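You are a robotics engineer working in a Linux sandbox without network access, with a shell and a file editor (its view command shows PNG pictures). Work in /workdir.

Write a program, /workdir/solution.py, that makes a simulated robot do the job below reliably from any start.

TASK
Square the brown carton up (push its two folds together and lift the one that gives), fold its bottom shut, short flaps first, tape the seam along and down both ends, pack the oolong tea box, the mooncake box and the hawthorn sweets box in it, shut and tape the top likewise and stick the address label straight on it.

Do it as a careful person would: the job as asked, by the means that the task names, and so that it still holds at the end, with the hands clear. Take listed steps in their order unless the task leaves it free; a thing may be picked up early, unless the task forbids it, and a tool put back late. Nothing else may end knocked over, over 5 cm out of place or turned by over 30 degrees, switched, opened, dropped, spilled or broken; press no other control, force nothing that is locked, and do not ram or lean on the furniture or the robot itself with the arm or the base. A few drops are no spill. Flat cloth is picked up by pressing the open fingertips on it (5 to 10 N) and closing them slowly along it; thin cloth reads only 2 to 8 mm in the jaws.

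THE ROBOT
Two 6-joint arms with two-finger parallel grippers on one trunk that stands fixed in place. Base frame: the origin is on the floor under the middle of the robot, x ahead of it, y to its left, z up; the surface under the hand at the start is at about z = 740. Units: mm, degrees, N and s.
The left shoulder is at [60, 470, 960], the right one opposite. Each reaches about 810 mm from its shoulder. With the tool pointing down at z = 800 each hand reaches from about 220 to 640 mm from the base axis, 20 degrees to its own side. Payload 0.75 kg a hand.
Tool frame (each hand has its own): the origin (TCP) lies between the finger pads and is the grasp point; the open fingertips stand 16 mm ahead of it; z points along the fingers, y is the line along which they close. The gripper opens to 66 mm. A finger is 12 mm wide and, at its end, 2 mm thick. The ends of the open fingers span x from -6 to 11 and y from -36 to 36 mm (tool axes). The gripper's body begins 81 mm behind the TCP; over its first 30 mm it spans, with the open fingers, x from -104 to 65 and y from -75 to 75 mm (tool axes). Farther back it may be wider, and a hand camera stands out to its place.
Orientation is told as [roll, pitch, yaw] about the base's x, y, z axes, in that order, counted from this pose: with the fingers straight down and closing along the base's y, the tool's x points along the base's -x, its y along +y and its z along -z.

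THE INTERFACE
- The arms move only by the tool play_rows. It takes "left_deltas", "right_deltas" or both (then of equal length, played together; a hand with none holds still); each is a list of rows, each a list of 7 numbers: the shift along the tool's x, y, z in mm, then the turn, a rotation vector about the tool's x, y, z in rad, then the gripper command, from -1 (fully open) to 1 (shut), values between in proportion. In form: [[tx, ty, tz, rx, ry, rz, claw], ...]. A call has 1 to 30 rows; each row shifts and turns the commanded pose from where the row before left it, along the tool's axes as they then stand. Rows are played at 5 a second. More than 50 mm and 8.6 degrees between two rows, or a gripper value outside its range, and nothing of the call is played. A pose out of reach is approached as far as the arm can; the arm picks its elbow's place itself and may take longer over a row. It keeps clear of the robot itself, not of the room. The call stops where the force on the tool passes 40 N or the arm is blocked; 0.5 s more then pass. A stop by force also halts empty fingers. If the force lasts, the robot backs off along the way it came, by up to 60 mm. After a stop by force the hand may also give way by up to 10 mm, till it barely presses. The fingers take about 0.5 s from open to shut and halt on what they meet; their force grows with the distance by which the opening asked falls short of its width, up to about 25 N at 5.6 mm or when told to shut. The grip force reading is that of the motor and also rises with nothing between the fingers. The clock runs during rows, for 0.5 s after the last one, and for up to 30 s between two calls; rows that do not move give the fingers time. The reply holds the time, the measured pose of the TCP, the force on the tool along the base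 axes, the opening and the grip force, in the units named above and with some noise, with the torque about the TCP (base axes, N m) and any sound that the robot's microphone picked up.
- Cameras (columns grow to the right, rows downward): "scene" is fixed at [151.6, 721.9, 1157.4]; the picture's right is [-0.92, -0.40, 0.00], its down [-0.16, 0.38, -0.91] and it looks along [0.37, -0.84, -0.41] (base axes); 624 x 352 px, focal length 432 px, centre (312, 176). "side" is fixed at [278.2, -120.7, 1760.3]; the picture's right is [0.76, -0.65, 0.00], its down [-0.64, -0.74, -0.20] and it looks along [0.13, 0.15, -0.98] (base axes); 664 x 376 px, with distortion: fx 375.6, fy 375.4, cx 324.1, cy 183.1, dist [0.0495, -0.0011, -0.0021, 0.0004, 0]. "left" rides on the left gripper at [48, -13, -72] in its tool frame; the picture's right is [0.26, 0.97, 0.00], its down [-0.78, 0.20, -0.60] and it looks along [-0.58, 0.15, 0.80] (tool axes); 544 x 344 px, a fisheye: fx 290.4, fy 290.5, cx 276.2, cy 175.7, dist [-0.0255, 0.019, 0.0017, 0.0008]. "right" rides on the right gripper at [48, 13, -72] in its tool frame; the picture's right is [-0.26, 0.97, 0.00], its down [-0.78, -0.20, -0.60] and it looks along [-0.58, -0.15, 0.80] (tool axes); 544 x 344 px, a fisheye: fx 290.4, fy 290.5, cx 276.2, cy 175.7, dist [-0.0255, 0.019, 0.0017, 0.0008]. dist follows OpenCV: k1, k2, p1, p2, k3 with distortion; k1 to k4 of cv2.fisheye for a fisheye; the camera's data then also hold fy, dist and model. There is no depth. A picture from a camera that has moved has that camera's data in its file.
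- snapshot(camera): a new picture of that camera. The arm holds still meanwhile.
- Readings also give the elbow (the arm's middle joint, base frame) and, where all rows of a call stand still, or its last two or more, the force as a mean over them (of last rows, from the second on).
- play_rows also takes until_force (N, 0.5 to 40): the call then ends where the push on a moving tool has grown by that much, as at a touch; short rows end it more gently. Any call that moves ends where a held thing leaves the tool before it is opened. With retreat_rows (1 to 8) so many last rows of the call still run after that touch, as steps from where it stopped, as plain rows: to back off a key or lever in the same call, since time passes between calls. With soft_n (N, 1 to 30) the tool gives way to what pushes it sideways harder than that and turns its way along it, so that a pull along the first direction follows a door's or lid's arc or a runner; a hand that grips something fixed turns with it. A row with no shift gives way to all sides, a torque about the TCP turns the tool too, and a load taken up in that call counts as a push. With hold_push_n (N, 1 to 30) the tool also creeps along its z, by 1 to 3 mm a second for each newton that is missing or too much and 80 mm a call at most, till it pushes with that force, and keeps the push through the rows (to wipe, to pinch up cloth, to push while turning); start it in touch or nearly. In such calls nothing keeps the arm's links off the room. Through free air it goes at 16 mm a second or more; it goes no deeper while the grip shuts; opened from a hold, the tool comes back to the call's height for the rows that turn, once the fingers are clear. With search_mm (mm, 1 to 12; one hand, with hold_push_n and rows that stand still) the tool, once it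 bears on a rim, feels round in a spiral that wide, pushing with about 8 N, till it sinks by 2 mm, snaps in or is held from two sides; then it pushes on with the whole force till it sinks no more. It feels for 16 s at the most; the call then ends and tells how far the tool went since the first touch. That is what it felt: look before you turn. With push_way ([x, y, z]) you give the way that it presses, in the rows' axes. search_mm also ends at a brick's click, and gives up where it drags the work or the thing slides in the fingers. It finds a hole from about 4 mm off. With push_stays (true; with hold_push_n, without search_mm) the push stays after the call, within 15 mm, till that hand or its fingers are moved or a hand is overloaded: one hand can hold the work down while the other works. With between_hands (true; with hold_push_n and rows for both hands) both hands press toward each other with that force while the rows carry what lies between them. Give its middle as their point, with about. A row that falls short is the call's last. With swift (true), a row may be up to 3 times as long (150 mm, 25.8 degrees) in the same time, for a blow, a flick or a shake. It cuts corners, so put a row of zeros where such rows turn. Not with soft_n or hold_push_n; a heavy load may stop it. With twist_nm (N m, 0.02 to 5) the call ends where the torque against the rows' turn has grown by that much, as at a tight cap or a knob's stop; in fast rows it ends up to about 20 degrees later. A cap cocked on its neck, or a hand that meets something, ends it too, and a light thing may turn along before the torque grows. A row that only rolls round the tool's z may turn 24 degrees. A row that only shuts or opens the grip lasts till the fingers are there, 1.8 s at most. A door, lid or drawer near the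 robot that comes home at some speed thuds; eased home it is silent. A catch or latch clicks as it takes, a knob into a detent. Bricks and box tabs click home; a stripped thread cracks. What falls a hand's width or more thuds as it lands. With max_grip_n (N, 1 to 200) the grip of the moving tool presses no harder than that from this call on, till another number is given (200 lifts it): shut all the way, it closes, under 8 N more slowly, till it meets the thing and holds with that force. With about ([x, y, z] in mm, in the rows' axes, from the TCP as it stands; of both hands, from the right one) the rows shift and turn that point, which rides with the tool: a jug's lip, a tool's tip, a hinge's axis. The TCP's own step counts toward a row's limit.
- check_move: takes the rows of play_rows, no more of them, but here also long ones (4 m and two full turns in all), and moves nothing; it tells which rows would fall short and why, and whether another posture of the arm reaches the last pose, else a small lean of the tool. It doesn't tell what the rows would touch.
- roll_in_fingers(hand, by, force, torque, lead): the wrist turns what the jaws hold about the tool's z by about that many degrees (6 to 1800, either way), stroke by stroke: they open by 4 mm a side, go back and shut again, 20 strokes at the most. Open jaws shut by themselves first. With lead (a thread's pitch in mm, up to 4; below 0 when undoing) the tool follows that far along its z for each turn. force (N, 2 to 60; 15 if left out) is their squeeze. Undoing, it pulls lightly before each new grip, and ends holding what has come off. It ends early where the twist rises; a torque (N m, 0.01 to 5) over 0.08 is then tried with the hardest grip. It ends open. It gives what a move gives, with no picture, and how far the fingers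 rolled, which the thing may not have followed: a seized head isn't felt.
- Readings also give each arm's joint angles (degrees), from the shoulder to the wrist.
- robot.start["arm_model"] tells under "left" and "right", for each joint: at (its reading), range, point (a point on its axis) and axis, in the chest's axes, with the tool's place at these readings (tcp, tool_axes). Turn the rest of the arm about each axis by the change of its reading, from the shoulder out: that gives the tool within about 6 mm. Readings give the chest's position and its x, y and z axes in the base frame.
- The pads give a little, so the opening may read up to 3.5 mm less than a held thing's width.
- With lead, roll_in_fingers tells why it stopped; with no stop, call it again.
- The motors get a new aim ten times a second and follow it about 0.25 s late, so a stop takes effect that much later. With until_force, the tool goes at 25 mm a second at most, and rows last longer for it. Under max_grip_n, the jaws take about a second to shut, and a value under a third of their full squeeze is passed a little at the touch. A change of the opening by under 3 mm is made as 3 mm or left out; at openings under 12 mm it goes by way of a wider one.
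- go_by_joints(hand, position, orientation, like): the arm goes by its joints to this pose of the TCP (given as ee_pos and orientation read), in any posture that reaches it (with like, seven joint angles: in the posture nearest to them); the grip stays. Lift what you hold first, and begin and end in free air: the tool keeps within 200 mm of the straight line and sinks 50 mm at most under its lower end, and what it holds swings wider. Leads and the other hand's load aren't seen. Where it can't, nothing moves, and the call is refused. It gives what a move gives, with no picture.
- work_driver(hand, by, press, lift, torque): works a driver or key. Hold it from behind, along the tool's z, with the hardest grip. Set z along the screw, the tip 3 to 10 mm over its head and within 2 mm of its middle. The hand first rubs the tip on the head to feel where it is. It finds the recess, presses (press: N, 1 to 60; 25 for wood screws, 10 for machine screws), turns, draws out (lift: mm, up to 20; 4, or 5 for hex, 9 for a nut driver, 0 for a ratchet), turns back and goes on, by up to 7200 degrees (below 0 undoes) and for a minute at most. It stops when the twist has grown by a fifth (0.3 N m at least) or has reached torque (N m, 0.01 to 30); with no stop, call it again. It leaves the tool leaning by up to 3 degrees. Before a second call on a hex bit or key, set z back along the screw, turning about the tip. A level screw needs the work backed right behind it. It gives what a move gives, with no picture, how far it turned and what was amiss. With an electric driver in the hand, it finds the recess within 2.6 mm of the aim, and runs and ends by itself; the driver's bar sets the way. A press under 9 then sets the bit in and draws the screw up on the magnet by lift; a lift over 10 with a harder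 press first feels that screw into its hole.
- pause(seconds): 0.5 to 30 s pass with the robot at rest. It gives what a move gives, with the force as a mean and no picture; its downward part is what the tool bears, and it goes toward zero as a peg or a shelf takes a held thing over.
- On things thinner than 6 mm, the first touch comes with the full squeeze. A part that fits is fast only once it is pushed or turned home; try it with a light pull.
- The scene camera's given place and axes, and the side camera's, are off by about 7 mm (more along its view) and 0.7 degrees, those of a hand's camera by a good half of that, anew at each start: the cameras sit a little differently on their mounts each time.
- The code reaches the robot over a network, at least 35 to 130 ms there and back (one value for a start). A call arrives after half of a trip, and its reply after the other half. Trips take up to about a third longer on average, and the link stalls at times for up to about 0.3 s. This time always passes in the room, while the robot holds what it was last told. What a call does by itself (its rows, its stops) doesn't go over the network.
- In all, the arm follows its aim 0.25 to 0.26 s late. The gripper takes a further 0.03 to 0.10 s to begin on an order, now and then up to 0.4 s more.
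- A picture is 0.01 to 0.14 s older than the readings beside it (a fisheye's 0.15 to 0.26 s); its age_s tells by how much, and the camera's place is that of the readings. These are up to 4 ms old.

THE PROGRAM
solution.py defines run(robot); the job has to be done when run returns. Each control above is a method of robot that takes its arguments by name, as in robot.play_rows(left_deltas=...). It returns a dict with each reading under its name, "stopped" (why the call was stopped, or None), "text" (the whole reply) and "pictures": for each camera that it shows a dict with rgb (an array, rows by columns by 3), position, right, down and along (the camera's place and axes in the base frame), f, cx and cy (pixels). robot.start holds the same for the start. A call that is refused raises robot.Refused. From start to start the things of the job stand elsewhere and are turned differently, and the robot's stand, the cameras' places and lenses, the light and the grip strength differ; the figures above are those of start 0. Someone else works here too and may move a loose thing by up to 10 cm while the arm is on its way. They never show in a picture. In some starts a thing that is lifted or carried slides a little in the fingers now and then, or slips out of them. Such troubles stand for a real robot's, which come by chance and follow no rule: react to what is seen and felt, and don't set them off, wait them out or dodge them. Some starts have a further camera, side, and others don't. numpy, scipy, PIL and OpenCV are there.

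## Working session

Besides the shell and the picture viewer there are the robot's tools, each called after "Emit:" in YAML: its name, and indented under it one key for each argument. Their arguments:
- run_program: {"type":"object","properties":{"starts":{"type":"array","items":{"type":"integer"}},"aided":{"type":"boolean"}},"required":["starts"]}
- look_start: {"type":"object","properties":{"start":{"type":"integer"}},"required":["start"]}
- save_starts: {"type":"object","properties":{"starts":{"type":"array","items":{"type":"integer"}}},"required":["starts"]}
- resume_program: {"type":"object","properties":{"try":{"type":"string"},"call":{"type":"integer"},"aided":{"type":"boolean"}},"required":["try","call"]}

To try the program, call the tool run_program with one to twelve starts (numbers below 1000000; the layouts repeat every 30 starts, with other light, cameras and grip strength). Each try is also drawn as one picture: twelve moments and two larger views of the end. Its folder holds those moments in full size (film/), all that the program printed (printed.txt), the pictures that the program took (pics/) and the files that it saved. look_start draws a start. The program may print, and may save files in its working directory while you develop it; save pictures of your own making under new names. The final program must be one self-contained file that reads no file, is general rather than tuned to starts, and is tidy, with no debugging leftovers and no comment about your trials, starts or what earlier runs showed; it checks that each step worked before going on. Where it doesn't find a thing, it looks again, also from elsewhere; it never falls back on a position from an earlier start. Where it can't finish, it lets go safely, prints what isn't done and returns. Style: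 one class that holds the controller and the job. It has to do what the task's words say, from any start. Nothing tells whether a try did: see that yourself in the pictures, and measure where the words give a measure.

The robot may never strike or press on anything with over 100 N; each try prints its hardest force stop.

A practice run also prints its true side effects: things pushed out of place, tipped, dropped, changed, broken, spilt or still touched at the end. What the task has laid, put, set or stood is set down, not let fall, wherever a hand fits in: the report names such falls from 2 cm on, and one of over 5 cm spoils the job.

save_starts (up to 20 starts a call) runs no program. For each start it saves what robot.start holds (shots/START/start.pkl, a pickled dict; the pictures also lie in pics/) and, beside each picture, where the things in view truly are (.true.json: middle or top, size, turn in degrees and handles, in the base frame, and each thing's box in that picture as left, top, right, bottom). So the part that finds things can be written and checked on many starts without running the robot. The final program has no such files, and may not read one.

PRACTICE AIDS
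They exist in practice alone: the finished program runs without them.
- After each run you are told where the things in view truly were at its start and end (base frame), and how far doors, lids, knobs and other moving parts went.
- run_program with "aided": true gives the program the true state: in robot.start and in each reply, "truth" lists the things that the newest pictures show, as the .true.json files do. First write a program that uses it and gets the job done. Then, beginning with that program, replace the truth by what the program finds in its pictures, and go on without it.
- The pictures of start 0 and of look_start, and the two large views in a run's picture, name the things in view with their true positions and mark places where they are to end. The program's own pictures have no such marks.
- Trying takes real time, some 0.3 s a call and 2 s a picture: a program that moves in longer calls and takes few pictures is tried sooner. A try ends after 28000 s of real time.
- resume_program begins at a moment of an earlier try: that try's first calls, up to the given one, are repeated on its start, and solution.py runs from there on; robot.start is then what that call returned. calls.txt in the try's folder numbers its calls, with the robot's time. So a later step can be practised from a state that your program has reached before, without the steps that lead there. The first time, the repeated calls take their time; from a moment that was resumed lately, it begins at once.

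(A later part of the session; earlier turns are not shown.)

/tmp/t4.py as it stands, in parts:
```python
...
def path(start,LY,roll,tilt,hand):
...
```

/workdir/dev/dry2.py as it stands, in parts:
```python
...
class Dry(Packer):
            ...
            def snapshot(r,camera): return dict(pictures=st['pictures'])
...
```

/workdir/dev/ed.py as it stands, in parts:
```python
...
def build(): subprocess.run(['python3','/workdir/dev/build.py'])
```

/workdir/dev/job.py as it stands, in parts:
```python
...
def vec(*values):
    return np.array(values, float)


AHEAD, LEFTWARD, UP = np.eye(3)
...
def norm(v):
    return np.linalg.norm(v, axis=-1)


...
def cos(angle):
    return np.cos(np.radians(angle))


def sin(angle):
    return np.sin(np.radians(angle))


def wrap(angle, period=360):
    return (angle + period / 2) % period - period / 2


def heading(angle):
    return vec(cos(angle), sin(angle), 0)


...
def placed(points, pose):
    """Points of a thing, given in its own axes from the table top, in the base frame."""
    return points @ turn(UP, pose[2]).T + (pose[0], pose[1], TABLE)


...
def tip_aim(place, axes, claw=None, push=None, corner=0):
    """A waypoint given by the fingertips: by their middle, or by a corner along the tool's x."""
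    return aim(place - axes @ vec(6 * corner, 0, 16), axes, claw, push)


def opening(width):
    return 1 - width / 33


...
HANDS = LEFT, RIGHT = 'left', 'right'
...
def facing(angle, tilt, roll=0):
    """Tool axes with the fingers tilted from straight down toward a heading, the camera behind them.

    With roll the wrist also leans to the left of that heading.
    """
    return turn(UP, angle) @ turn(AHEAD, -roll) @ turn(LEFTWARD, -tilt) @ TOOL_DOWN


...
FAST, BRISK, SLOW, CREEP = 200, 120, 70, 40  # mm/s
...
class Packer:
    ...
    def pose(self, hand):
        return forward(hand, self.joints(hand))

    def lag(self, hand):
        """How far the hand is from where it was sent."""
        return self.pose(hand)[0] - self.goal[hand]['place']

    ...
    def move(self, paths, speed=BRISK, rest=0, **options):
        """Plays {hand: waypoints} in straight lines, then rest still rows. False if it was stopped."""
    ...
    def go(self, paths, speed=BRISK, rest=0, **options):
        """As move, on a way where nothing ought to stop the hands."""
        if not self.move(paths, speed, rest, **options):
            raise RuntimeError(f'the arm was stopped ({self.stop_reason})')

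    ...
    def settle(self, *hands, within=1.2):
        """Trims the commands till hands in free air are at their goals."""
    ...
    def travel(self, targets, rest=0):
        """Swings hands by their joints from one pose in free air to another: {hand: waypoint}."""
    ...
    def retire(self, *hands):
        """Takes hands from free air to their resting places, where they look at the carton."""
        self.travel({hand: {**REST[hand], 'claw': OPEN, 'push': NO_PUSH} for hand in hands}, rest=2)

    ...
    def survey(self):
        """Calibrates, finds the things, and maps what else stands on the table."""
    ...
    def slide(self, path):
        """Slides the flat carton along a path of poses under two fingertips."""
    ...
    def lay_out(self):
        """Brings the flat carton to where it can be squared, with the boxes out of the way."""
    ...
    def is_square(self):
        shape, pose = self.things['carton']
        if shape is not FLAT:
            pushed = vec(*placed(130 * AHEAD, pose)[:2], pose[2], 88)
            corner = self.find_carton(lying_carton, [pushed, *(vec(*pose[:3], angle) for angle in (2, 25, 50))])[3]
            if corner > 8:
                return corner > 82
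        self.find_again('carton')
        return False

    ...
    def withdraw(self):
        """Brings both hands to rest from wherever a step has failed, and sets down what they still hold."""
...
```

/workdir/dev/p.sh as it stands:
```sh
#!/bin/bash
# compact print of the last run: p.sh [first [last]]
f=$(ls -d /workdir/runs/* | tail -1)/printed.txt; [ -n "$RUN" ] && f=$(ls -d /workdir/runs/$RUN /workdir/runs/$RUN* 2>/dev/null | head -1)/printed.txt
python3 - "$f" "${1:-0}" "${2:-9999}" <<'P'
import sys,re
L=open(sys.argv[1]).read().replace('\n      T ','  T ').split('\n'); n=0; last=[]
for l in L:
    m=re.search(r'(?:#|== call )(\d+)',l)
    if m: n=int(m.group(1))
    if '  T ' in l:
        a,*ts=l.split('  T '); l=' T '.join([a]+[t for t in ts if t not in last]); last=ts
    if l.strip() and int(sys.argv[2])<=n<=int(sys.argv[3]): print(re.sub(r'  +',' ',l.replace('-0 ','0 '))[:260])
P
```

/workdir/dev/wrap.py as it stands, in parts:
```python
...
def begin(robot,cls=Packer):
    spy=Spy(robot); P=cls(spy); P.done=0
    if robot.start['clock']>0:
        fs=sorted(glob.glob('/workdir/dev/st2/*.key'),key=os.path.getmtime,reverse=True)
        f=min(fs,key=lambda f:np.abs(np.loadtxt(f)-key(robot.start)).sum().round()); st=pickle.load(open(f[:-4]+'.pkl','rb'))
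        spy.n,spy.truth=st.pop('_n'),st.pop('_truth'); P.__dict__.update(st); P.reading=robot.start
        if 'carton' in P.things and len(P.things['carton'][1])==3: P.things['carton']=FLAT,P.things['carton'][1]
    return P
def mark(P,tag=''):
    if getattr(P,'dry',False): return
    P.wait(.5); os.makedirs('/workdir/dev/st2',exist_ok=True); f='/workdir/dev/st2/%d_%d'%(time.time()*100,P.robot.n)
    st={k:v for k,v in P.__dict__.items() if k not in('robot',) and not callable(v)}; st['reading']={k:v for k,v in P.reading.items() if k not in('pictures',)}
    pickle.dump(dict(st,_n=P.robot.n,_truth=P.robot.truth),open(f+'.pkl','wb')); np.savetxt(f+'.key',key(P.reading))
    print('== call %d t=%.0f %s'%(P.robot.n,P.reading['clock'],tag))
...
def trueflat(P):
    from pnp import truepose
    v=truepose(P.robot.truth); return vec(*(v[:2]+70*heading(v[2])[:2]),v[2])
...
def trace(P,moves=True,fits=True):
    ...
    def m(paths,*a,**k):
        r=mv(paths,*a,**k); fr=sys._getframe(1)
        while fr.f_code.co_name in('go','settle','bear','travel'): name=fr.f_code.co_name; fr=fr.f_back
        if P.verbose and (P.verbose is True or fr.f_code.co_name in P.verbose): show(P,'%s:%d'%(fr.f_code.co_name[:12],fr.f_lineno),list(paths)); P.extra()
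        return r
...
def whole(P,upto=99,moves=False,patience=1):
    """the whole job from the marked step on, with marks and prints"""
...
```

```bash
cd /workdir; grep -v "fit find_box" runs/093_start16/printed.txt | sed -n 1,70p | cut -c1-170
```

```text
    fit find_flat [486.5  86.4  91.9] 0.38
    fit find_flat [487.3  86.2 270.3] 0.32
    fit find_flat [492.6  92.7  93.1] 0.79
    fit find_flat [492.3  92.3 271.6] 0.93
    fit find_gun [435.  395.3  16.2] 0.66
    fit find_feeder [ 428.4 -319.8    4.1] 0.91
    fit find_flat [492.4  92.6  93.2] 0.85
    fit find_flat [492.1  92.2 271.5] 0.93
    fit find_gun [434.8 395.2  16. ] 0.67
    fit find_feeder [ 428.7 -319.6    4.1] 0.91
== call 36 t=48 find the things
      T 489 154 742 y-89 t0 
    fit take_box [ 389.5 -134.7   42.7] 0.78
   !!#44 ['stopped in row 5 (right hand): the held thing left the tool; the commanded pose is now the measured one']
    fit take_box [ 389.8 -133.9   44.7] 0.77
    fit take_box [328.7  12.8 108.5] 0.71
    fit find_flat [491.8  92.4  93.1] 0.93
    fit find_flat [491.9  92.2 271.4] 0.98
    fit find_gun [434.9 400.2  15.4] 0.69
    fit find_feeder [ 428.6 -320.8    4. ] 0.92
    fit find_flat [434.   59.2  89.9] 0.87
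    fit find_flat [434.3  58.9 268.9] 0.99
    fit find_flat [434.   59.4  89.9] 0.89
    fit find_flat [434.3  58.9 268.9] 0.98
    fit find_gun [435.  400.1  15.3] 0.72
    fit find_feeder [ 428.7 -320.2    3.9] 0.89
    fit find_carton [433.3 -35.  -88.2 179.5] 0.91
== call 121 t=165 square the carton
      T 427 97 742 y-90 t0 
FAIL #125 stand it on end RuntimeError('the flap is not between the fingers') [('stand_up', 1234), ('pinch', 1243)]
  #125  l 357 33 887 lag 1 0 0 F -1 2 2 w 0.0 || r 319 -249 1063 lag -2 -2 -2 F 2 1 0 w 66.0
      T 427 97 742 y-90 t0 
Trying to stand it on end: the flap is not between the fingers
    fit find_carton [381.8  85.1  90.8 -10.3   0.  -15.7  15.9] 0.16
    fit find_carton [433.2 -34.8 -88.2 179.7] 0.88
NOT YET #139 stand it on end
      T 427 97 742 y-90 t0 
FAIL #144 stand it on end RuntimeError('the flap is not between the fingers') [('stand_up', 1234), ('pinch', 1243)]
  #144  l 357 32 886 lag 1 -1 -0 F -0 3 2 w 0.0 || r 320 -247 1062 lag -0 1 -3 F -0 -1 1 w 66.0
      T 427 97 742 y-90 t0 
Trying to stand it on end: the flap is not between the fingers
    fit find_carton [381.8  86.8  90.7 -10.1  -0.  -14.9  14.9] 0.17
    fit find_carton [433.3 -34.9 -88.2 179.6] 0.86
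NOT YET #158 stand it on end
      T 427 97 742 y-90 t0 
GAVE UP early
```

```bash
cd /workdir; python3 - <<'E'
s=open('dev/wrap.py').read()
s=s.replace("while fr.f_code.co_name in('go','settle','bear','travel'): name","while fr.f_code.co_name in('go','settle','bear','travel','m','split'): name")
open('dev/wrap.py','w').write(s)
E
cat > /tmp/e.py <<'E'
import sys; sys.path.insert(0,'dev'); from ed import *
rep('50','''            if corner > 8:
                return corner > 82''','''            if 8 < corner < 140:
                return corner > 82''')
build()
E
python3 /tmp/e.py; cat > solution.py <<'E'
import sys; sys.path.insert(0,'/workdir/dev')
from wrap import *
def run(robot):
    P=begin(robot); whole(P,upto=2,moves=('raise_walls',))
E
```

```text
(no output)
```

Emit:
run_program:
  starts: [16]
  aided: true

```text
start 16: the program ran to its end; ended at 180 s after 110 calls; force stops 0; side effects: none; picture: runs/094_start16/film.png
truly, at the start (base frame, mm): brown carton middle [489.0, 154.0, 742.0], turned -89.0 degrees; oolong tea box middle [384.0, -142.0, 760.0], turned -139.0 degrees; brown carton inside top [445.0, 154.0, 813.0], turned -89.0 degrees; mooncake box middle [327.0, 2.0, 758.0], turned -73.0 degrees; hawthorn sweets box middle [308.0, -294.0, 756.0], turned -141.0 degrees; address label middle [420.0, -327.0, 815.0], turned -87.0 degrees; brown carton left bottom flap middle [407.0, 183.0, 748.0], turned to 0.0 degrees (shut 90.0, open 0.0); brown carton front bottom flap middle [403.0, 153.0, 742.0], turned to 0.0 degrees (shut 90.0, open 0.0); brown carton left wall middle [489.0, 184.0, 748.0], turned to 2.0 degrees (shut 90.0, open 0.0); brown carton back bottom flap middle [404.0, 13.0, 751.0], turned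 to 0.0 degrees (shut 90.0, open 0.0); brown carton left top flap middle [571.0, 185.0, 748.0], turned to 0.0 degrees (shut 90.0, open 0.0); red tape gun middle [437.0, 385.0, 769.0], turned 15.0 degrees; brown carton back wall middle [491.0, 14.0, 751.0], turned to 178.0 degrees (shut 90.0, open 0.0); brown carton front top flap middle [576.0, 155.0, 742.0], turned to 0.0 degrees (shut 90.0, open 0.0); label feeder middle [446.0, -326.0, 777.0], turned -87.0 degrees; brown carton back top flap middle [577.0, 15.0, 751.0], turned to 0.0 degrees (shut 90.0, open 0.0)
truly, at the end (base frame, mm): brown carton middle [422.0, -29.0, 742.0], turned -93.0 degrees; oolong tea box middle [367.0, -467.0, 760.0], turned 179.0 degrees; mooncake box middle [522.0, -472.0, 758.0], turned 178.0 degrees; hawthorn sweets box middle [308.0, -294.0, 756.0], turned -141.0 degrees; address label middle [420.0, -327.0, 815.0], turned -87.0 degrees; brown carton right bottom flap middle [335.0, -124.0, 814.0], turned to -0.0 degrees (shut 90.0, open 0.0); brown carton back bottom flap middle [336.0, -20.0, 885.0], turned to 0.4 degrees (shut 90.0, open 0.0); brown carton right wall middle [417.0, -129.0, 814.0], turned to 92.0 degrees (shut 90.0, open 0.0); brown carton left bottom flap middle [345.0, 79.0, 814.0], turned to 0.4 degrees (shut 90.0, open 0.0); brown carton back wall middle [422.0, -24.0, 885.0], turned to 88.0 degrees (shut 90.0, open 0.0); brown carton left wall middle [428.0, 75.0, 814.0], turned to 92.0 degrees (shut 90.0, open 0.0); label feeder middle [446.0, -326.0, 777.0], turned -87.0 degrees; brown carton right top flap middle [499.0, -133.0, 814.0], turned to 0.0 degrees (shut 90.0, open 0.0); brown carton back top flap middle [509.0, -29.0, 885.0], turned to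 0.0 degrees (shut 90.0, open 0.0); brown carton left top flap middle [510.0, 71.0, 814.0], turned to -0.0 degrees (shut 90.0, open 0.0); red tape gun middle [437.0, 385.0, 769.0], turned 15.0 degrees
truly, parts that move: brown carton left bottom flap turns from 90 (shut) to 0 (open) degrees: 0 at the start, 0 to 0.5 on the way, 0.4 at the end; brown carton front bottom flap turns from 90 (shut) to 0 (open) degrees: 0 at the start, -0.1 to 0 on the way, 0 at the end; brown carton left wall turns from 90 (shut) to 0 (open) degrees: 2 at the start, 2 to 135 on the way, 92 at the end; brown carton back bottom flap turns from 90 (shut) to 0 (open) degrees: 0 at the start, 0 to 0.4 on the way, 0.4 at the end; brown carton left top flap turns from 90 (shut) to 0 (open) degrees: 0 at the start, 0 to 0 on the way, -0 at the end; brown carton back wall turns from 90 (shut) to 0 (open) degrees: 178 at the start, 45 to 178 on the way, 88 at the end; brown carton front top flap turns from 90 (shut) to 0 (open) degrees: 0 at the start, 0 to 0 on the way, 0 at the end; brown carton back top flap turns from 90 (shut) to 0 (open) degrees: 0 at the start, 0 to 0 on the way, 0 at the end
```

```bash
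cd /workdir; dev/p.sh 37 | grep -v "fit find_[bfg]" | head -50
```

```text
 #92 raise_walls:1195 l 439 253 859 lag -1 -1 2 F -3 1 1 w 20.1 || r 432 -137 856 lag 1 2 0 F -4 -2 2 w 30.0 T 436 123 742 y-92 t0 
 #93 raise_walls:1196 l 439 253 773 lag -1 -1 1 F 0 -1 2 w 20.1 || r 432 -138 772 lag 1 1 1 F -4 -2 2 w 21.1
 #94 raise_walls:1198 l 438 254 756 lag -2 0 4 F -8 4 13 w 20.1 || r 432 -137 758 lag 1 1 6 F -8 -7 12 w 19.8
 #95 raise_walls:1200 l 439 236 757 lag -1 -3 0 F -1 26 9 w 20.1 || r 428 -119 758 lag -4 6 0 F -7 -27 5 w 18.8 T 436 125 742 y-92 t0 
 #96 raise_walls:1202 l 439 236 757 lag -1 -5 -1 F 3 18 2 w 20.1 || r 427 -106 812 lag -4 8 2 F -1 -20 3 w 18.8 T 436 124 742 y-92 t0 lw=25
 #97 raise_walls:1203 l 432 144 757 lag -6 -4 -4 F -3 3 2 w 20.1 || r 428 -17 865 lag -6 -1 -16 F -4 -4 3 w 18.8 T 429 -12 747 y-92 t3 lw=134
 #98 raise_walls:1204 r 428 -17 864 lag 0 0 -1 F 4 4 14 w 19.1 T 428 -13 747 y-92 t3 lw=135
 #99 raise_walls:1205 l 438 273 864 lag -2 0 -6 F 3 -1 -3 w 20.1 T 426 -18 742 y-93 t0 lw=135
 #100 raise_walls:1207 r 424 -20 858 lag -1 2 -3 F 7 7 8 w 19.1 T 425 -19 742 y-93 t0 lw=135
 #101 raise_walls:1208 r 424 -20 858 lag -1 2 0 F 2 1 15 w 18.8
 #103 raise_walls:1210 r 421 -96 892 lag -2 -1 -6 F 2 2 -1 w 18.8 T 422 -29 742 y-93 t0 lw=104
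 #104 raise_walls:1211 r 417 -213 966 lag -2 2 -2 F 3 2 0 w 18.8 T 422 -29 742 y-93 t0 lw=92
 fit find_carton [426.2 -22.1 -92.1 92. ] 0.90
== call 110 t=180 square the carton
```

```bash
cd /workdir; cat > dev/sq.py <<'E'
import sys; sys.path.insert(0,'/workdir/dev')
from wrap import *
def trial(P,off,lt=14,rt=40,sq=22,dl=0,dr=0,wl=6,wr=2,sw=5,op=20,side=0):
    self=P; P.robot.snapshot(camera='scene'); flat=trueflat(P)+off; pose=vec(*placed(-70*AHEAD+side*LEFTWARD,flat)[:2],flat[2],0); before=trueflat(P)
    across=heading(pose[2]); ground={h:0 for h in HANDS}
    spoke=lambda a:across*cos(a)+UP*sin(a)
    def fingers(angle,gap=0,lift=0,squeeze=0,swing=0,weight=0):
        push=swing*spoke(angle+90)-squeeze*spoke(angle)
        foot=placed(vec(-100-gap-3*sin(angle),0,12*sin(lt)+angle/20+lift),pose)
        fold=placed(vec(100,0,3+5*cos(angle)+lift),pose)+(140+gap)*spoke(angle)
        block=-push*(1,1,0)-wl*UP*(lift==0)
        return {LEFT:tip_aim(foot+ground[LEFT],facing(pose[2],lt),opening(op),block,-1),RIGHT:tip_aim(fold+ground[RIGHT],facing(pose[2]+180,rt),opening(op),push-UP*weight,-1)}
    both=lambda *S:{h:[s[h] for s in S] for h in HANDS}
    def st():
        P.robot.snapshot(camera='scene'); T=P.robot.truth; c=T['brown carton']
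        return 'lw%3.0f t%2.0f dy%3.0f L%s R%s'%(T['brown carton left wall']['now'],c.get('tilt',0),trueflat(P)[1]-before[1],P.lag(LEFT)[1:].round(),P.lag(RIGHT)[1:].round())
    if P.pose(LEFT)[0][2]>900: P.travel(fingers(0,14,100))
    P.go(both(fingers(0,14,15)),rest=1); P.settle(*HANDS,within=2)
    P.go(both(fingers(0,14,-5)),CREEP,rest=2)
    ground.update({h:UP*(P.lag(h)[2]-5+d) for h,d in zip(HANDS,(dl,dr))})
    P.move(both(fingers(0,14,weight=3),fingers(0,squeeze=6,weight=3),fingers(0,squeeze=sq,weight=wr)),CREEP,rest=1); a=st()
    P.move(both(*(fingers(x,0,0,sq,sw) for x in (6,14,22))),CREEP,rest=1); b=st()
    print('%-28s'%name,a,'|',b,'F',P.reading['right_wrist_force'][1:])
    P.move(both(fingers(10,0,0,5),fingers(3,0,0,2),fingers(2,25,20)),SLOW)
    if norm(trueflat(P)[:2]+off[:2]-home[:2])>22:
        P.go(both(fingers(2,25,100))); P.robot.snapshot(camera='scene'); P.slide(np.array([trueflat(P)+off,home])); P.retire(*HANDS)
def series(P,cases):
    global name,home
    P.lay_out(); mark(P,'lay'); P.robot.snapshot(camera='scene'); home=P.things['carton'][1]; off=home-trueflat(P); print(off)
    for c in cases:
        name=' '.join('%s=%s'%x for x in c.items())
        try: trial(P,off,**c)
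        except Exception as e: print(name,repr(e)[:100]); P.withdraw()
    print('\n'*3000)
E
cat > solution.py <<'E'
import sys; sys.path.insert(0,'/workdir/dev')
from sq import *
def run(robot):
    P=begin(robot)
    if robot.start['clock']==0: P.survey()
    series(P,[{},{},{},{},dict(rt=30),dict(rt=35),dict(rt=45),dict(rt=50),dict(lt=5),dict(lt=9),dict(lt=20),dict(lt=26),dict(sq=14),dict(sq=18),dict(sq=28),dict(dr=2),dict(dr=4),dict(dl=2,wl=2),dict(dl=4,wl=2),dict(sw=2),dict(sw=0),dict(op=4),dict(op=50),dict(side=15),{},{}])
E
```

```text
(no output)
```

Emit:
resume_program:
  try: "094_start16"
  call: 36
  aided: true

```text
start 16: the program ran to its end; ended at 656 s after 425 calls; force stops 0; side effects: none; picture: runs/095_start16/film.png
truly, at the start (base frame, mm): brown carton middle [489.0, 154.0, 742.0], turned -89.0 degrees; oolong tea box middle [384.0, -142.0, 760.0], turned -139.0 degrees; brown carton inside top [445.0, 154.0, 813.0], turned -89.0 degrees; mooncake box middle [327.0, 2.0, 758.0], turned -73.0 degrees; hawthorn sweets box middle [308.0, -294.0, 756.0], turned -141.0 degrees; address label middle [420.0, -327.0, 815.0], turned -87.0 degrees; brown carton left bottom flap middle [407.0, 183.0, 748.0], turned to 0.0 degrees (shut 90.0, open 0.0); brown carton front bottom flap middle [403.0, 153.0, 742.0], turned to 0.0 degrees (shut 90.0, open 0.0); brown carton left wall middle [489.0, 184.0, 748.0], turned to 2.0 degrees (shut 90.0, open 0.0); brown carton back bottom flap middle [404.0, 13.0, 751.0], turned to 0.0 degrees (shut 90.0, open 0.0); brown carton left top flap middle [571.0, 185.0, 748.0], turned to 0.0 degrees (shut 90.0, open 0.0); red tape gun middle [437.0, 385.0, 769.0], turned 15.0 degrees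; brown carton back wall middle [491.0, 14.0, 751.0], turned to 178.0 degrees (shut 90.0, open 0.0); brown carton front top flap middle [576.0, 155.0, 742.0], turned to 0.0 degrees (shut 90.0, open 0.0); label feeder middle [446.0, -326.0, 777.0], turned -87.0 degrees; brown carton back top flap middle [577.0, 15.0, 751.0], turned to 0.0 degrees (shut 90.0, open 0.0)
truly, at the end (base frame, mm): brown carton middle [444.0, 112.0, 742.0], turned -97.0 degrees; oolong tea box middle [369.0, -469.0, 760.0], turned 179.0 degrees; brown carton inside top [399.0, 117.0, 813.0], turned -97.0 degrees; mooncake box middle [524.0, -473.0, 758.0], turned 179.0 degrees; hawthorn sweets box middle [308.0, -294.0, 756.0], turned -141.0 degrees; address label middle [419.0, -330.0, 815.0], turned -85.0 degrees; label feeder middle [445.0, -328.0, 777.0], turned -85.0 degrees; brown carton left bottom flap middle [366.0, 152.0, 752.0], turned to 0.4 degrees (shut 90.0, open 0.0); brown carton front bottom flap middle [358.0, 122.0, 742.0], turned to 0.0 degrees (shut 90.0, open 0.0); brown carton left wall middle [447.0, 142.0, 752.0], turned to 5.6 degrees (shut 90.0, open 0.0); red tape gun middle [437.0, 385.0, 769.0], turned 15.0 degrees; brown carton right bottom flap middle [341.0, -47.0, 749.0], turned to -0.1 degrees (shut 90.0, open 0.0); brown carton back bottom flap middle [341.0, -16.0, 759.0], turned to 0.5 degrees (shut 90.0, open 0.0); brown carton right wall middle [423.0, -57.0, 749.0], turned to 5.6 degrees (shut 90.0, open 0.0); brown carton left top flap middle [529.0, 132.0, 752.0], turned to 0.0 degrees (shut 90.0, open 0.0); brown carton back wall middle [427.0, -26.0, 759.0], turned to 174.4 degrees (shut 90.0, open 0.0)
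truly, parts that move: brown carton left bottom flap turns from 90 (shut) to 0 (open) degrees: 0 at the start, 0 to 0.5 on the way, 0.4 at the end; brown carton front bottom flap turns from 90 (shut) to 0 (open) degrees: 0 at the start, -0.1 to 0.3 on the way, 0 at the end; brown carton left wall turns from 90 (shut) to 0 (open) degrees: 2 at the start, 2 to 42.8 on the way, 5.6 at the end; brown carton back bottom flap turns from 90 (shut) to 0 (open) degrees: 0 at the start, 0 to 0.5 on the way, 0.5 at the end; brown carton left top flap turns from 90 (shut) to 0 (open) degrees: 0 at the start, 0 to 0 on the way, 0 at the end; brown carton back wall turns from 90 (shut) to 0 (open) degrees: 178 at the start, 137.2 to 178 on the way, 174.4 at the end; brown carton front top flap turns from 90 (shut) to 0 (open) degrees: 0 at the start, 0 to 0.4 on the way, 0.2 at the end; brown carton back top flap turns from 90 (shut) to 0 (open) degrees: 0 at the start, 0 to 0.2 on the way, 0.2 at the end
```

```bash
cd /workdir; dev/p.sh 37 | head -50
```

```text
== call 93 t=132 lay
[-2.1 4.6 -1.8]
 lw 2 t 0 dy 0 L[-3. 0.] R[ 7. -0.] | lw 26 t 0 dy 5 L[-4. -1.] R[9. 4.] F [-18.5, 2.7]
 lw 7 t 0 dy 0 L[-3. 0.] R[10. 2.] | lw 31 t 0 dy 6 L[-4. -1.] R[16. 3.] F [-12.1, 0.9]
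 lw 10 t 0 dy -3 L[-6. 0.] R[10. 4.] | lw 36 t 0 dy 2 L[-11. -1.] R[18. 9.] F [-11.0, 2.6]
 lw 14 t 0 dy -3 L[-8. 0.] R[13. 3.] | lw 38 t 4 dy -8 L[-27. -1.] R[21. 4.] F [-3.7, -1.9]
rt=30 lw 5 t 0 dy 0 L[-2. 0.] R[ 9. -0.] | lw 29 t 0 dy 6 L[-4. -1.] R[13. 3.] F [-15.6, 2.7]
rt=35 lw 12 t 0 dy -4 L[-7. 0.] R[10. -0.] | lw 42 t 2 dy -5 L[-24. 0.] R[23. 3.] F [-4.4, -1.8]
rt=45 lw 26 t 0 dy-11 L[-20. 0.] R[23. 4.] | lw 29 t 9 dy-12 L[-30. -0.] R[25. 2.] F [-2.2, -2.9]
 !!#190 ['the right wrist leant on something, up to 20 N']
 !!#191 ['the right wrist leant on something, up to 20 N']
rt=50 lw 5 t 0 dy -2 L[-5. 1.] R[ 6. -0.] | lw 33 t 0 dy 3 L[-9. -1.] R[15. 6.] F [-13.0, 2.4]
lt=5 lw 12 t 0 dy -1 L[-4. 0.] R[12. 4.] | lw 42 t 1 dy -4 L[-22. -1.] R[22. 6.] F [-4.2, -1.1]
lt=9 lw 5 t 0 dy 3 L[1. 0.] R[11. 1.] | lw 31 t 0 dy 9 L[-1. -1.] R[17. 7.] F [-12.3, 2.5]
lt=20 lw 12 t 0 dy -2 L[-5. 0.] R[13. 2.] | lw 43 t 0 dy -3 L[-21. -0.] R[24. 3.] F [-4.8, -1.7]
lt=26 lw 24 t 0 dy -5 L[-20. 6.] R[21. 4.] | lw 24 t 9 dy -1 L[-24. 6.] R[23. 2.] F [-4.6, -1.6]
sq=14 lw 15 t 0 dy -1 L[-6. 1.] R[15. 4.] | lw 33 t 2 dy 0 L[-14. -0.] R[16. 3.] F [-2.8, -2.8]
sq=18 lw 5 t 0 dy -2 L[-4. -0.] R[7. 0.] | lw 30 t 0 dy 5 L[-5. -1.] R[13. 6.] F [-13.0, 2.5]
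sq=28 lw 12 t 0 dy -6 L[-10. 1.] R[9. 0.] | lw 20 t16 dy-19 L[-39. 1.] R[32. 0.] F [-1.1, -2.4]
dr=2 lw 6 t 0 dy -2 L[-4. 0.] R[7. 2.] | lw 37 t 0 dy 2 L[-11. -1.] R[16. 12.] F [-13.4, 3.2]
dr=4 lw 12 t 0 dy -6 L[-10. 0.] R[ 9. -2.] | lw 39 t 0 dy -1 L[-16. -1.] R[19. 5.] F [-9.1, 1.6]
dl=2 wl=2 lw 6 t 0 dy -5 L[-7. -1.] R[ 4. -0.] | lw 32 t 0 dy 2 L[-9. -2.] R[12. 6.] F [-14.2, 3.2]
dl=4 wl=2 lw 13 t 0 dy -4 L[-16. 3.] R[12. 0.] | lw 36 t 0 dy 3 L[-19. 4.] R[22. -2.] F [-6.4, -2.3]
sw=2 lw 13 t 0 dy -5 L[-9. 0.] R[9. 4.] | lw 37 t 0 dy 0 L[-15. -1.] R[17. 5.] F [-9.0, 1.0]
sw=0 lw 6 t 0 dy -2 L[-4. -0.] R[ 8. -0.] | lw 26 t 0 dy 2 L[-6. -1.] R[ 9. -4.] F [-16.7, 4.0]
op=4 lw 13 t 0 dy -3 L[-7. -0.] R[12. 6.] | lw 42 t 0 dy -2 L[-19. -1.] R[19. 13.] F [-7.1, 1.3]
op=50 lw 6 t 0 dy -1 L[-4. 0.] R[9. 1.] | lw 31 t 0 dy 6 L[-5. -1.] R[14. 6.] F [-14.4, 3.4]
side=15 lw 13 t 0 dy -3 L[-6. 0.] R[13. 1.] | lw 30 t10 dy -9 L[-30. -1.] R[25. -0.] F [-2.8, -3.3]
 lw 6 t 0 dy -1 L[-3. 0.] R[8. 2.] | lw 31 t 0 dy 5 L[-5. -1.] R[14. 8.] F [-14.0, 2.0]
 lw 13 t 0 dy -2 L[-5. 1.] R[15. 3.] | lw 37 t 6 dy-11 L[-29. -0.] R[24. 6.] F [-2.8, -1.7]
```

```bash
cd /workdir; python3 - <<'E'
s=open('dev/sq.py').read()
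s=s.replace("for x in (6,14,22))),CREEP,rest=1); b=st()","for x in (5,))),CREEP); b=st()")
s=s.replace("P.move(both(fingers(10,0,0,5),fingers(3,0,0,2),fingers(2,25,20)),SLOW)","P.move(both(fingers(5,0,0,3),fingers(5,10,0,0),fingers(2,25,20)),SLOW)")
s=s.replace("'lw%3.0f t%2.0f","'lw%4.1f t%2.0f")
s=s.replace("P.lay_out(); mark(P,'lay'); ","")
open('dev/sq.py','w').write(s)
E
cat > solution.py <<'E'
import sys; sys.path.insert(0,'/workdir/dev')
from sq import *
def run(robot):
    P=begin(robot)
    series(P,[dict(rt=55),dict(rt=50),dict(dr=3),dict(dr=1.5),dict(rt=45),dict(sq=10),dict(sq=14),dict(rt=22),dict(rt=28),dict(dl=4,wl=1),dict(dl=2,wl=2),dict(lt=26),dict(lt=5),{},{},{},dict(rt=34),dict(rt=34,dr=2),dict(rt=34,dr=4),dict(sq=28),{}])
E
```

```text
(no output)
```

Emit:
resume_program:
  try: "095_start16"
  call: 93
  aided: true

```text
start 16: the program ran to its end; ended at 499 s after 284 calls; force stops 0; side effects: none; picture: runs/096_start16/film.png
truly, at the start (base frame, mm): brown carton middle [489.0, 154.0, 742.0], turned -89.0 degrees; oolong tea box middle [384.0, -142.0, 760.0], turned -139.0 degrees; brown carton inside top [445.0, 154.0, 813.0], turned -89.0 degrees; mooncake box middle [327.0, 2.0, 758.0], turned -73.0 degrees; hawthorn sweets box middle [308.0, -294.0, 756.0], turned -141.0 degrees; address label middle [420.0, -327.0, 815.0], turned -87.0 degrees; brown carton left bottom flap middle [407.0, 183.0, 748.0], turned to 0.0 degrees (shut 90.0, open 0.0); brown carton front bottom flap middle [403.0, 153.0, 742.0], turned to 0.0 degrees (shut 90.0, open 0.0); brown carton left wall middle [489.0, 184.0, 748.0], turned to 2.0 degrees (shut 90.0, open 0.0); brown carton back bottom flap middle [404.0, 13.0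, 751.0], turned to 0.0 degrees (shut 90.0, open 0.0); brown carton left top flap middle [571.0, 185.0, 748.0], turned to 0.0 degrees (shut 90.0, open 0.0); red tape gun middle [437.0, 385.0, 769.0], turned 15.0 degrees; brown carton back wall middle [491.0, 14.0, 751.0], turned to 178.0 degrees (shut 90.0, open 0.0); brown carton front top flap middle [576.0, 155.0, 742.0], turned to 0.0 degrees (shut 90.0, open 0.0); label feeder middle [446.0, -326.0, 777.0], turned -87.0 degrees; brown carton back top flap middle [577.0, 15.0, 751.0], turned to 0.0 degrees (shut 90.0, open 0.0)
truly, at the end (base frame, mm): brown carton middle [434.0, 142.0, 742.0], turned -85.0 degrees; oolong tea box middle [369.0, -469.0, 760.0], turned 179.0 degrees; brown carton inside top [390.0, 138.0, 813.0], turned -85.0 degrees; mooncake box middle [524.0, -473.0, 758.0], turned 179.0 degrees; hawthorn sweets box middle [308.0, -294.0, 756.0], turned -141.0 degrees; address label middle [416.0, -347.0, 815.0], turned -80.0 degrees; brown carton left bottom flap middle [350.0, 164.0, 748.0], turned to 0.2 degrees (shut 90.0, open 0.0); label feeder middle [442.0, -342.0, 777.0], turned -80.0 degrees; brown carton front bottom flap middle [348.0, 134.0, 742.0], turned to 0.1 degrees (shut 90.0, open 0.0); brown carton left wall middle [432.0, 172.0, 748.0], turned to 2.0 degrees (shut 90.0, open 0.0); red tape gun middle [437.0, 385.0, 769.0], turned 15.0 degrees; brown carton left top flap middle [514.0, 179.0, 748.0], turned to 0.1 degrees (shut 90.0, open 0.0); brown carton front top flap middle [520.0, 149.0, 742.0], turned to 0.1 degrees (shut 90.0, open 0.0); brown carton right bottom flap middle [368.0, -35.0, 744.0], turned to 0.0 degrees (shut 90.0, open 0.0); brown carton back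 bottom flap middle [361.0, -5.0, 750.0], turned to 0.4 degrees (shut 90.0, open 0.0); brown carton back wall middle [447.0, 2.0, 751.0], turned to 178.0 degrees (shut 90.0, open 0.0)
truly, parts that move: brown carton left bottom flap turns from 90 (shut) to 0 (open) degrees: 0 at the start, 0 to 0.5 on the way, 0.2 at the end; brown carton front bottom flap turns from 90 (shut) to 0 (open) degrees: 0 at the start, -0.1 to 0.1 on the way, 0.1 at the end; brown carton left wall turns from 90 (shut) to 0 (open) degrees: 2 at the start, 2 to 8.2 on the way, 2 at the end; brown carton back bottom flap turns from 90 (shut) to 0 (open) degrees: 0 at the start, 0 to 0.5 on the way, 0.4 at the end; brown carton left top flap turns from 90 (shut) to 0 (open) degrees: 0 at the start, 0 to 0.1 on the way, 0.1 at the end; brown carton back wall turns from 90 (shut) to 0 (open) degrees: 178 at the start, 171.8 to 178 on the way, 178 at the end; brown carton front top flap turns from 90 (shut) to 0 (open) degrees: 0 at the start, 0 to 0.2 on the way, 0.1 at the end; brown carton back top flap turns from 90 (shut) to 0 (open) degrees: 0 at the start, 0 to 0.2 on the way, 0.2 at the end
```

```bash
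cd /workdir; dev/p.sh | head -50
```

```text
[-2.1 4.6 -1.8]
 !!#98 ['the right wrist leant on something, up to 7 N']
 !!#99 ['the right wrist leant on something, up to 6 N']
 !!#100 ['the right wrist leant on something, up to 33 N', 'stopped in row 4 (right hand): the arm was blocked (hand on something outside); the commanded pose is now the measured one']
rt=55 RuntimeError('the arm was stopped (stopped in row 4 (right hand): the arm was blocked (hand on somet
 !!#101 ['the right wrist leant on something, up to 20 N']
rt=50 lw 2.3 t 0 dy -2 L[-4. 0.] R[ 5. -0.] | lw 7.3 t 0 dy -1 L[-4. 0.] R[ 5. -1.] F [-20.4, -2.2]
dr=3 lw 2.0 t 1 dy -4 L[-5. 0.] R[11. 4.] | lw 2.0 t 0 dy-27 L[-30. 2.] R[27. 14.] F [1.4, -2.1]
dr=1.5 lw 2.0 t 1 dy 1 L[-2. -0.] R[11. 3.] | lw 2.0 t 0 dy-23 L[-28. 2.] R[30. 12.] F [1.5, -2.1]
rt=45 lw 2.0 t 0 dy -1 L[-4. 0.] R[ 5. -0.] | lw 7.6 t 0 dy 0 L[-4. 0.] R[ 6. -0.] F [-18.4, -2.0]
sq=10 lw 2.0 t 1 dy 0 L[-2. 0.] R[13. 7.] | lw 2.0 t 0 dy -2 L[-4. -0.] R[16. 12.] F [2.3, -3.3]
sq=14 lw 2.0 t 0 dy -4 L[-5. 0.] R[ 5. -0.] | lw 7.0 t 0 dy -2 L[-4. 0.] R[ 6. -0.] F [-11.9, -3.5]
rt=22 lw 2.0 t 0 dy -3 L[-5. 0.] R[ 4. -0.] | lw 5.7 t 0 dy -2 L[-5. -0.] R[ 5. -1.] F [-23.8, -1.9]
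rt=28 lw 2.0 t 0 dy -2 L[-3. 0.] R[ 6. -0.] | lw 6.1 t 0 dy -2 L[-4. -0.] R[ 7. -0.] F [-24.8, -1.5]
dl=4 wl=1 lw 2.0 t 0 dy 8 L[-32. 5.] R[18. 2.] | lw 2.0 t 3 dy 10 L[-33. 6.] R[20. 6.] F [-5.4, -5.0]
dl=2 wl=2 lw 2.0 t 0 dy -5 L[-6. -0.] R[ 4. -1.] | lw 5.5 t 0 dy -2 L[-5. -1.] R[ 5. -4.] F [-23.4, -3.9]
lt=26 lw 2.0 t 1 dy -3 L[-5. 1.] R[9. 7.] | lw 2.0 t 0 dy-32 L[-35. 3.] R[23. 18.] F [-0.2, -2.2]
lt=5 lw 2.0 t 0 dy 2 L[-2. 0.] R[ 7. -0.] | lw 4.6 t 0 dy 2 L[-2. 0.] R[ 7. -6.] F [-20.7, -3.4]
 lw 2.2 t 0 dy -1 L[-5. 0.] R[5. 1.] | lw 8.2 t 0 dy -2 L[-5. 0.] R[5. 2.] F [-22.2, -2.0]
 lw 2.2 t 0 dy -3 L[-4. -0.] R[5. 1.] | lw 6.9 t 0 dy -3 L[-5. -0.] R[ 5. -1.] F [-22.5, -2.8]
 lw 2.2 t 0 dy -3 L[-6. 1.] R[4. 1.] | lw 6.0 t 0 dy -2 L[-6. 0.] R[ 5. -3.] F [-23.4, -2.4]
rt=34 lw 2.0 t 0 dy -1 L[-3. 0.] R[ 6. -0.] | lw 5.8 t 0 dy -2 L[-5. 0.] R[ 6. -2.] F [-23.3, -2.4]
rt=34 dr=2 lw 2.0 t 0 dy -1 L[-3. 0.] R[ 7. -1.] | lw 6.9 t 0 dy -1 L[-4. 0.] R[ 7. -1.] F [-26.0, -0.9]
rt=34 dr=4 lw 2.0 t 0 dy-19 L[-35. 6.] R[24. 12.] | lw 2.0 t 0 dy-19 L[-36. 6.] R[28. 15.] F [0.5, -1.7]
sq=28 lw 2.0 t 0 dy -1 L[-4. 0.] R[5. 0.] | lw 6.1 t 0 dy -2 L[-4. 0.] R[ 6. -3.] F [-29.5, -2.3]
 lw 2.0 t 0 dy 7 L[-24. 7.] R[20. 10.] | lw 2.0 t 0 dy 7 L[-27. 8.] R[29. 16.] F [1.3, -2.3]
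```

```bash
cd /workdir; cat > solution.py <<'E'
import sys; sys.path.insert(0,'/workdir/dev')
from sq import *
def run(robot):
    P=begin(robot); b=dict(rt=32,lt=10,dr=-3,dl=-3,wr=4,wl=5)
    series(P,[b]*8+[dict(b,dr=-5,dl=-5)]*4+[dict(b,dr=0,dl=0)]*5+[dict(b,rt=26)]*3)
E
sed -i "s/'%-28s'%name/'%-20s'%name[:20]/" dev/sq.py
```

```text
(no output)
```

Emit:
resume_program:
  try: "095_start16"
  call: 93
  aided: true

```text
start 16: the program ran to its end; ended at 386 s after 218 calls; force stops 1, the hardest at 40 N; side effects: none; picture: runs/097_start16/film.png
truly, at the start (base frame, mm): brown carton middle [489.0, 154.0, 742.0], turned -89.0 degrees; oolong tea box middle [384.0, -142.0, 760.0], turned -139.0 degrees; brown carton inside top [445.0, 154.0, 813.0], turned -89.0 degrees; mooncake box middle [327.0, 2.0, 758.0], turned -73.0 degrees; hawthorn sweets box middle [308.0, -294.0, 756.0], turned -141.0 degrees; address label middle [420.0, -327.0, 815.0], turned -87.0 degrees; brown carton left bottom flap middle [407.0, 183.0, 748.0], turned to 0.0 degrees (shut 90.0, open 0.0); brown carton front bottom flap middle [403.0, 153.0, 742.0], turned to 0.0 degrees (shut 90.0, open 0.0); brown carton left wall middle [489.0, 184.0, 748.0], turned to 2.0 degrees (shut 90.0, open 0.0); brown carton back bottom flap middle [404.0, 13.0, 751.0], turned to 0.0 degrees (shut 90.0, open 0.0); brown carton left top flap middle [571.0, 185.0, 748.0], turned to 0.0 degrees (shut 90.0, open 0.0); red tape gun middle [437.0, 385.0, 769.0], turned 15.0 degrees; brown carton back wall middle [491.0, 14.0, 751.0], turned to 178.0 degrees (shut 90.0, open 0.0); brown carton front top flap middle [576.0, 155.0, 742.0], turned to 0.0 degrees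 (shut 90.0, open 0.0); label feeder middle [446.0, -326.0, 777.0], turned -87.0 degrees; brown carton back top flap middle [577.0, 15.0, 751.0], turned to 0.0 degrees (shut 90.0, open 0.0)
truly, at the end (base frame, mm): brown carton middle [461.0, 137.0, 742.0], turned -106.0 degrees; oolong tea box middle [369.0, -469.0, 760.0], turned 179.0 degrees; brown carton inside top [418.0, 149.0, 813.0], turned -106.0 degrees; mooncake box middle [524.0, -473.0, 758.0], turned 179.0 degrees; hawthorn sweets box middle [308.0, -294.0, 756.0], turned -141.0 degrees; address label middle [420.0, -327.0, 815.0], turned -87.0 degrees; brown carton left wall middle [469.0, 165.0, 748.0], turned to 2.0 degrees (shut 90.0, open 0.0); brown carton right wall middle [413.0, -27.0, 744.0], turned to 2.0 degrees (shut 90.0, open 0.0); brown carton left bottom flap middle [390.0, 189.0, 748.0], turned to 0.2 degrees (shut 90.0, open 0.0); red tape gun middle [437.0, 385.0, 769.0], turned 15.0 degrees; brown carton right bottom flap middle [334.0, -4.0, 744.0], turned to -0.0 degrees (shut 90.0, open 0.0); brown carton left top flap middle [548.0, 142.0, 748.0], turned to 0.0 degrees (shut 90.0, open 0.0); brown carton back wall middle [422.0, 2.0, 751.0], turned to 178.0 degrees (shut 90.0, open 0.0); brown carton right top flap middle [492.0, -50.0, 744.0], turned to -0.0 degrees (shut 90.0, open 0.0); brown carton front bottom flap middle [378.0, 161.0, 742.0], turned to 0.1 degrees (shut 90.0, open 0.0); brown carton back bottom flap middle [339.0, 26.0, 750.0], turned to 0.4 degrees (shut 90.0, open 0.0)
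truly, parts that move: brown carton left bottom flap turns from 90 (shut) to 0 (open) degrees: 0 at the start, 0 to 0.5 on the way, 0.2 at the end; brown carton front bottom flap turns from 90 (shut) to 0 (open) degrees: 0 at the start, -0.1 to 0.1 on the way, 0.1 at the end; brown carton left wall turns from 90 (shut) to 0 (open) degrees: 2 at the start, 2 to 7.5 on the way, 2 at the end; brown carton back bottom flap turns from 90 (shut) to 0 (open) degrees: 0 at the start, 0 to 0.5 on the way, 0.4 at the end; brown carton left top flap turns from 90 (shut) to 0 (open) degrees: 0 at the start, 0 to 0 on the way, 0 at the end; brown carton back wall turns from 90 (shut) to 0 (open) degrees: 178 at the start, 172.5 to 178 on the way, 178 at the end; brown carton front top flap turns from 90 (shut) to 0 (open) degrees: 0 at the start, 0 to 0 on the way, 0 at the end; brown carton back top flap turns from 90 (shut) to 0 (open) degrees: 0 at the start, 0 to 0.1 on the way, 0.1 at the end
```

```bash
cd /workdir; dev/p.sh | head -50
```

```text
[-2.1 4.6 -1.8]
rt=32 lt=10 dr=-3 dl lw 2.0 t 0 dy 0 L[-3. 3.] R[7. 3.] | lw 7.3 t 0 dy -1 L[-4. 3.] R[7. 4.] F [-22.2, -1.7]
rt=32 lt=10 dr=-3 dl lw 2.0 t 0 dy 1 L[-2. 3.] R[8. 4.] | lw 5.7 t 0 dy 0 L[-3. 3.] R[7. 1.] F [-23.8, -1.6]
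rt=32 lt=10 dr=-3 dl lw 2.0 t 0 dy 2 L[-1. 3.] R[8. 3.] | lw 5.3 t 0 dy 1 L[-3. 3.] R[ 8. -0.] F [-21.7, -2.2]
rt=32 lt=10 dr=-3 dl lw 2.0 t 0 dy -1 L[-4. 3.] R[6. 3.] | lw 6.6 t 0 dy -1 L[-5. 3.] R[6. 2.] F [-22.8, -1.6]
rt=32 lt=10 dr=-3 dl lw 2.0 t 0 dy 3 L[-1. 3.] R[9. 3.] | lw 3.7 t 0 dy 1 L[-2. 3.] R[ 8. -4.] F [-21.8, -2.7]
rt=32 lt=10 dr=-3 dl lw 2.0 t 0 dy 0 L[-3. 3.] R[7. 3.] | lw 6.4 t 0 dy 0 L[-4. 3.] R[7. 2.] F [-22.3, -1.8]
rt=32 lt=10 dr=-3 dl lw 2.0 t 0 dy 2 L[-2. 3.] R[8. 3.] | lw 4.4 t 0 dy 1 L[-3. 3.] R[ 8. -2.] F [-24.2, -3.6]
rt=32 lt=10 dr=-3 dl lw 2.0 t 0 dy 0 L[-4. 3.] R[6. 3.] | lw 6.4 t 0 dy 0 L[-4. 3.] R[6. 2.] F [-21.7, -2.5]
rt=32 lt=10 dr=-5 dl lw 2.0 t 0 dy 3 L[-2. 5.] R[8. 5.] | lw 3.9 t 0 dy 2 L[-4. 5.] R[ 8. -1.] F [-19.4, -1.6]
rt=32 lt=10 dr=-5 dl lw 2.0 t 0 dy 1 L[-3. 5.] R[8. 5.] | lw 5.4 t 0 dy 1 L[-4. 5.] R[8. 2.] F [-20.4, -2.4]
 !!#204 ['stopped in row 5 (right hand): the force on the tool passed its limit at 40 N (the readings are from after the stop); the commanded pose is now the measured one']
rt=32 lt=10 dr=-5 dl lw 2.0 t 0 dy 0 L[0. 0.] R[0. 0.] | lw 2.0 t 0 dy-27 L[-28. 3.] R[24. 25.] F [0.8, -1.4]
rt=32 lt=10 dr=-5 dl lw 2.0 t 0 dy -1 L[-4. 5.] R[5. 5.] | lw 3.7 t 0 dy -2 L[-5. 5.] R[ 4. -2.] F [-21.5, -2.7]
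rt=32 lt=10 dr=0 dl= lw 2.0 t 0 dy 1 L[-2. 0.] R[8. 1.] | lw 5.8 t 0 dy 1 L[-2. 0.] R[ 8. -2.] F [-24.7, -2.6]
rt=32 lt=10 dr=0 dl= lw 2.0 t 0 dy -1 L[-4. 0.] R[ 5. -0.] | lw 7.5 t 0 dy 0 L[-4. -0.] R[6. 2.] F [-22.9, -2.6]
rt=32 lt=10 dr=0 dl= lw 2.0 t 0 dy -2 L[-6. 0.] R[4. 1.] | lw 6.8 t 0 dy -2 L[-6. -0.] R[5. 1.] F [-24.5, -2.9]
rt=32 lt=10 dr=0 dl= lw 2.0 t 0 dy 0 L[-3. 0.] R[6. 1.] | lw 6.6 t 0 dy 0 L[-4. 0.] R[ 6. -0.] F [-23.5, -1.3]
rt=32 lt=10 dr=0 dl= lw 2.0 t 0 dy 0 L[-5. -0.] R[6. 0.] | lw 5.5 t 0 dy 0 L[-5. -0.] R[ 5. -3.] F [-23.6, -3.2]
rt=26 lt=10 dr=-3 dl lw 2.0 t 0 dy 12 L[-38. 9.] R[20. 6.] | lw 2.0 t 0 dy 14 L[-39. 8.] R[25. 13.] F [-0.6, -2.4]
rt=26 lt=10 dr=-3 dl lw 2.0 t 0 dy 1 L[-1. 3.] R[10. 3.] | lw 2.8 t 0 dy 0 L[-3. 3.] R[ 9. -6.] F [-22.0, -4.0]
rt=26 lt=10 dr=-3 dl lw 2.0 t 0 dy 1 L[-2. 3.] R[9. 3.] | lw 3.2 t 0 dy 0 L[-3. 3.] R[ 8. -5.] F [-21.0, -2.9]
```

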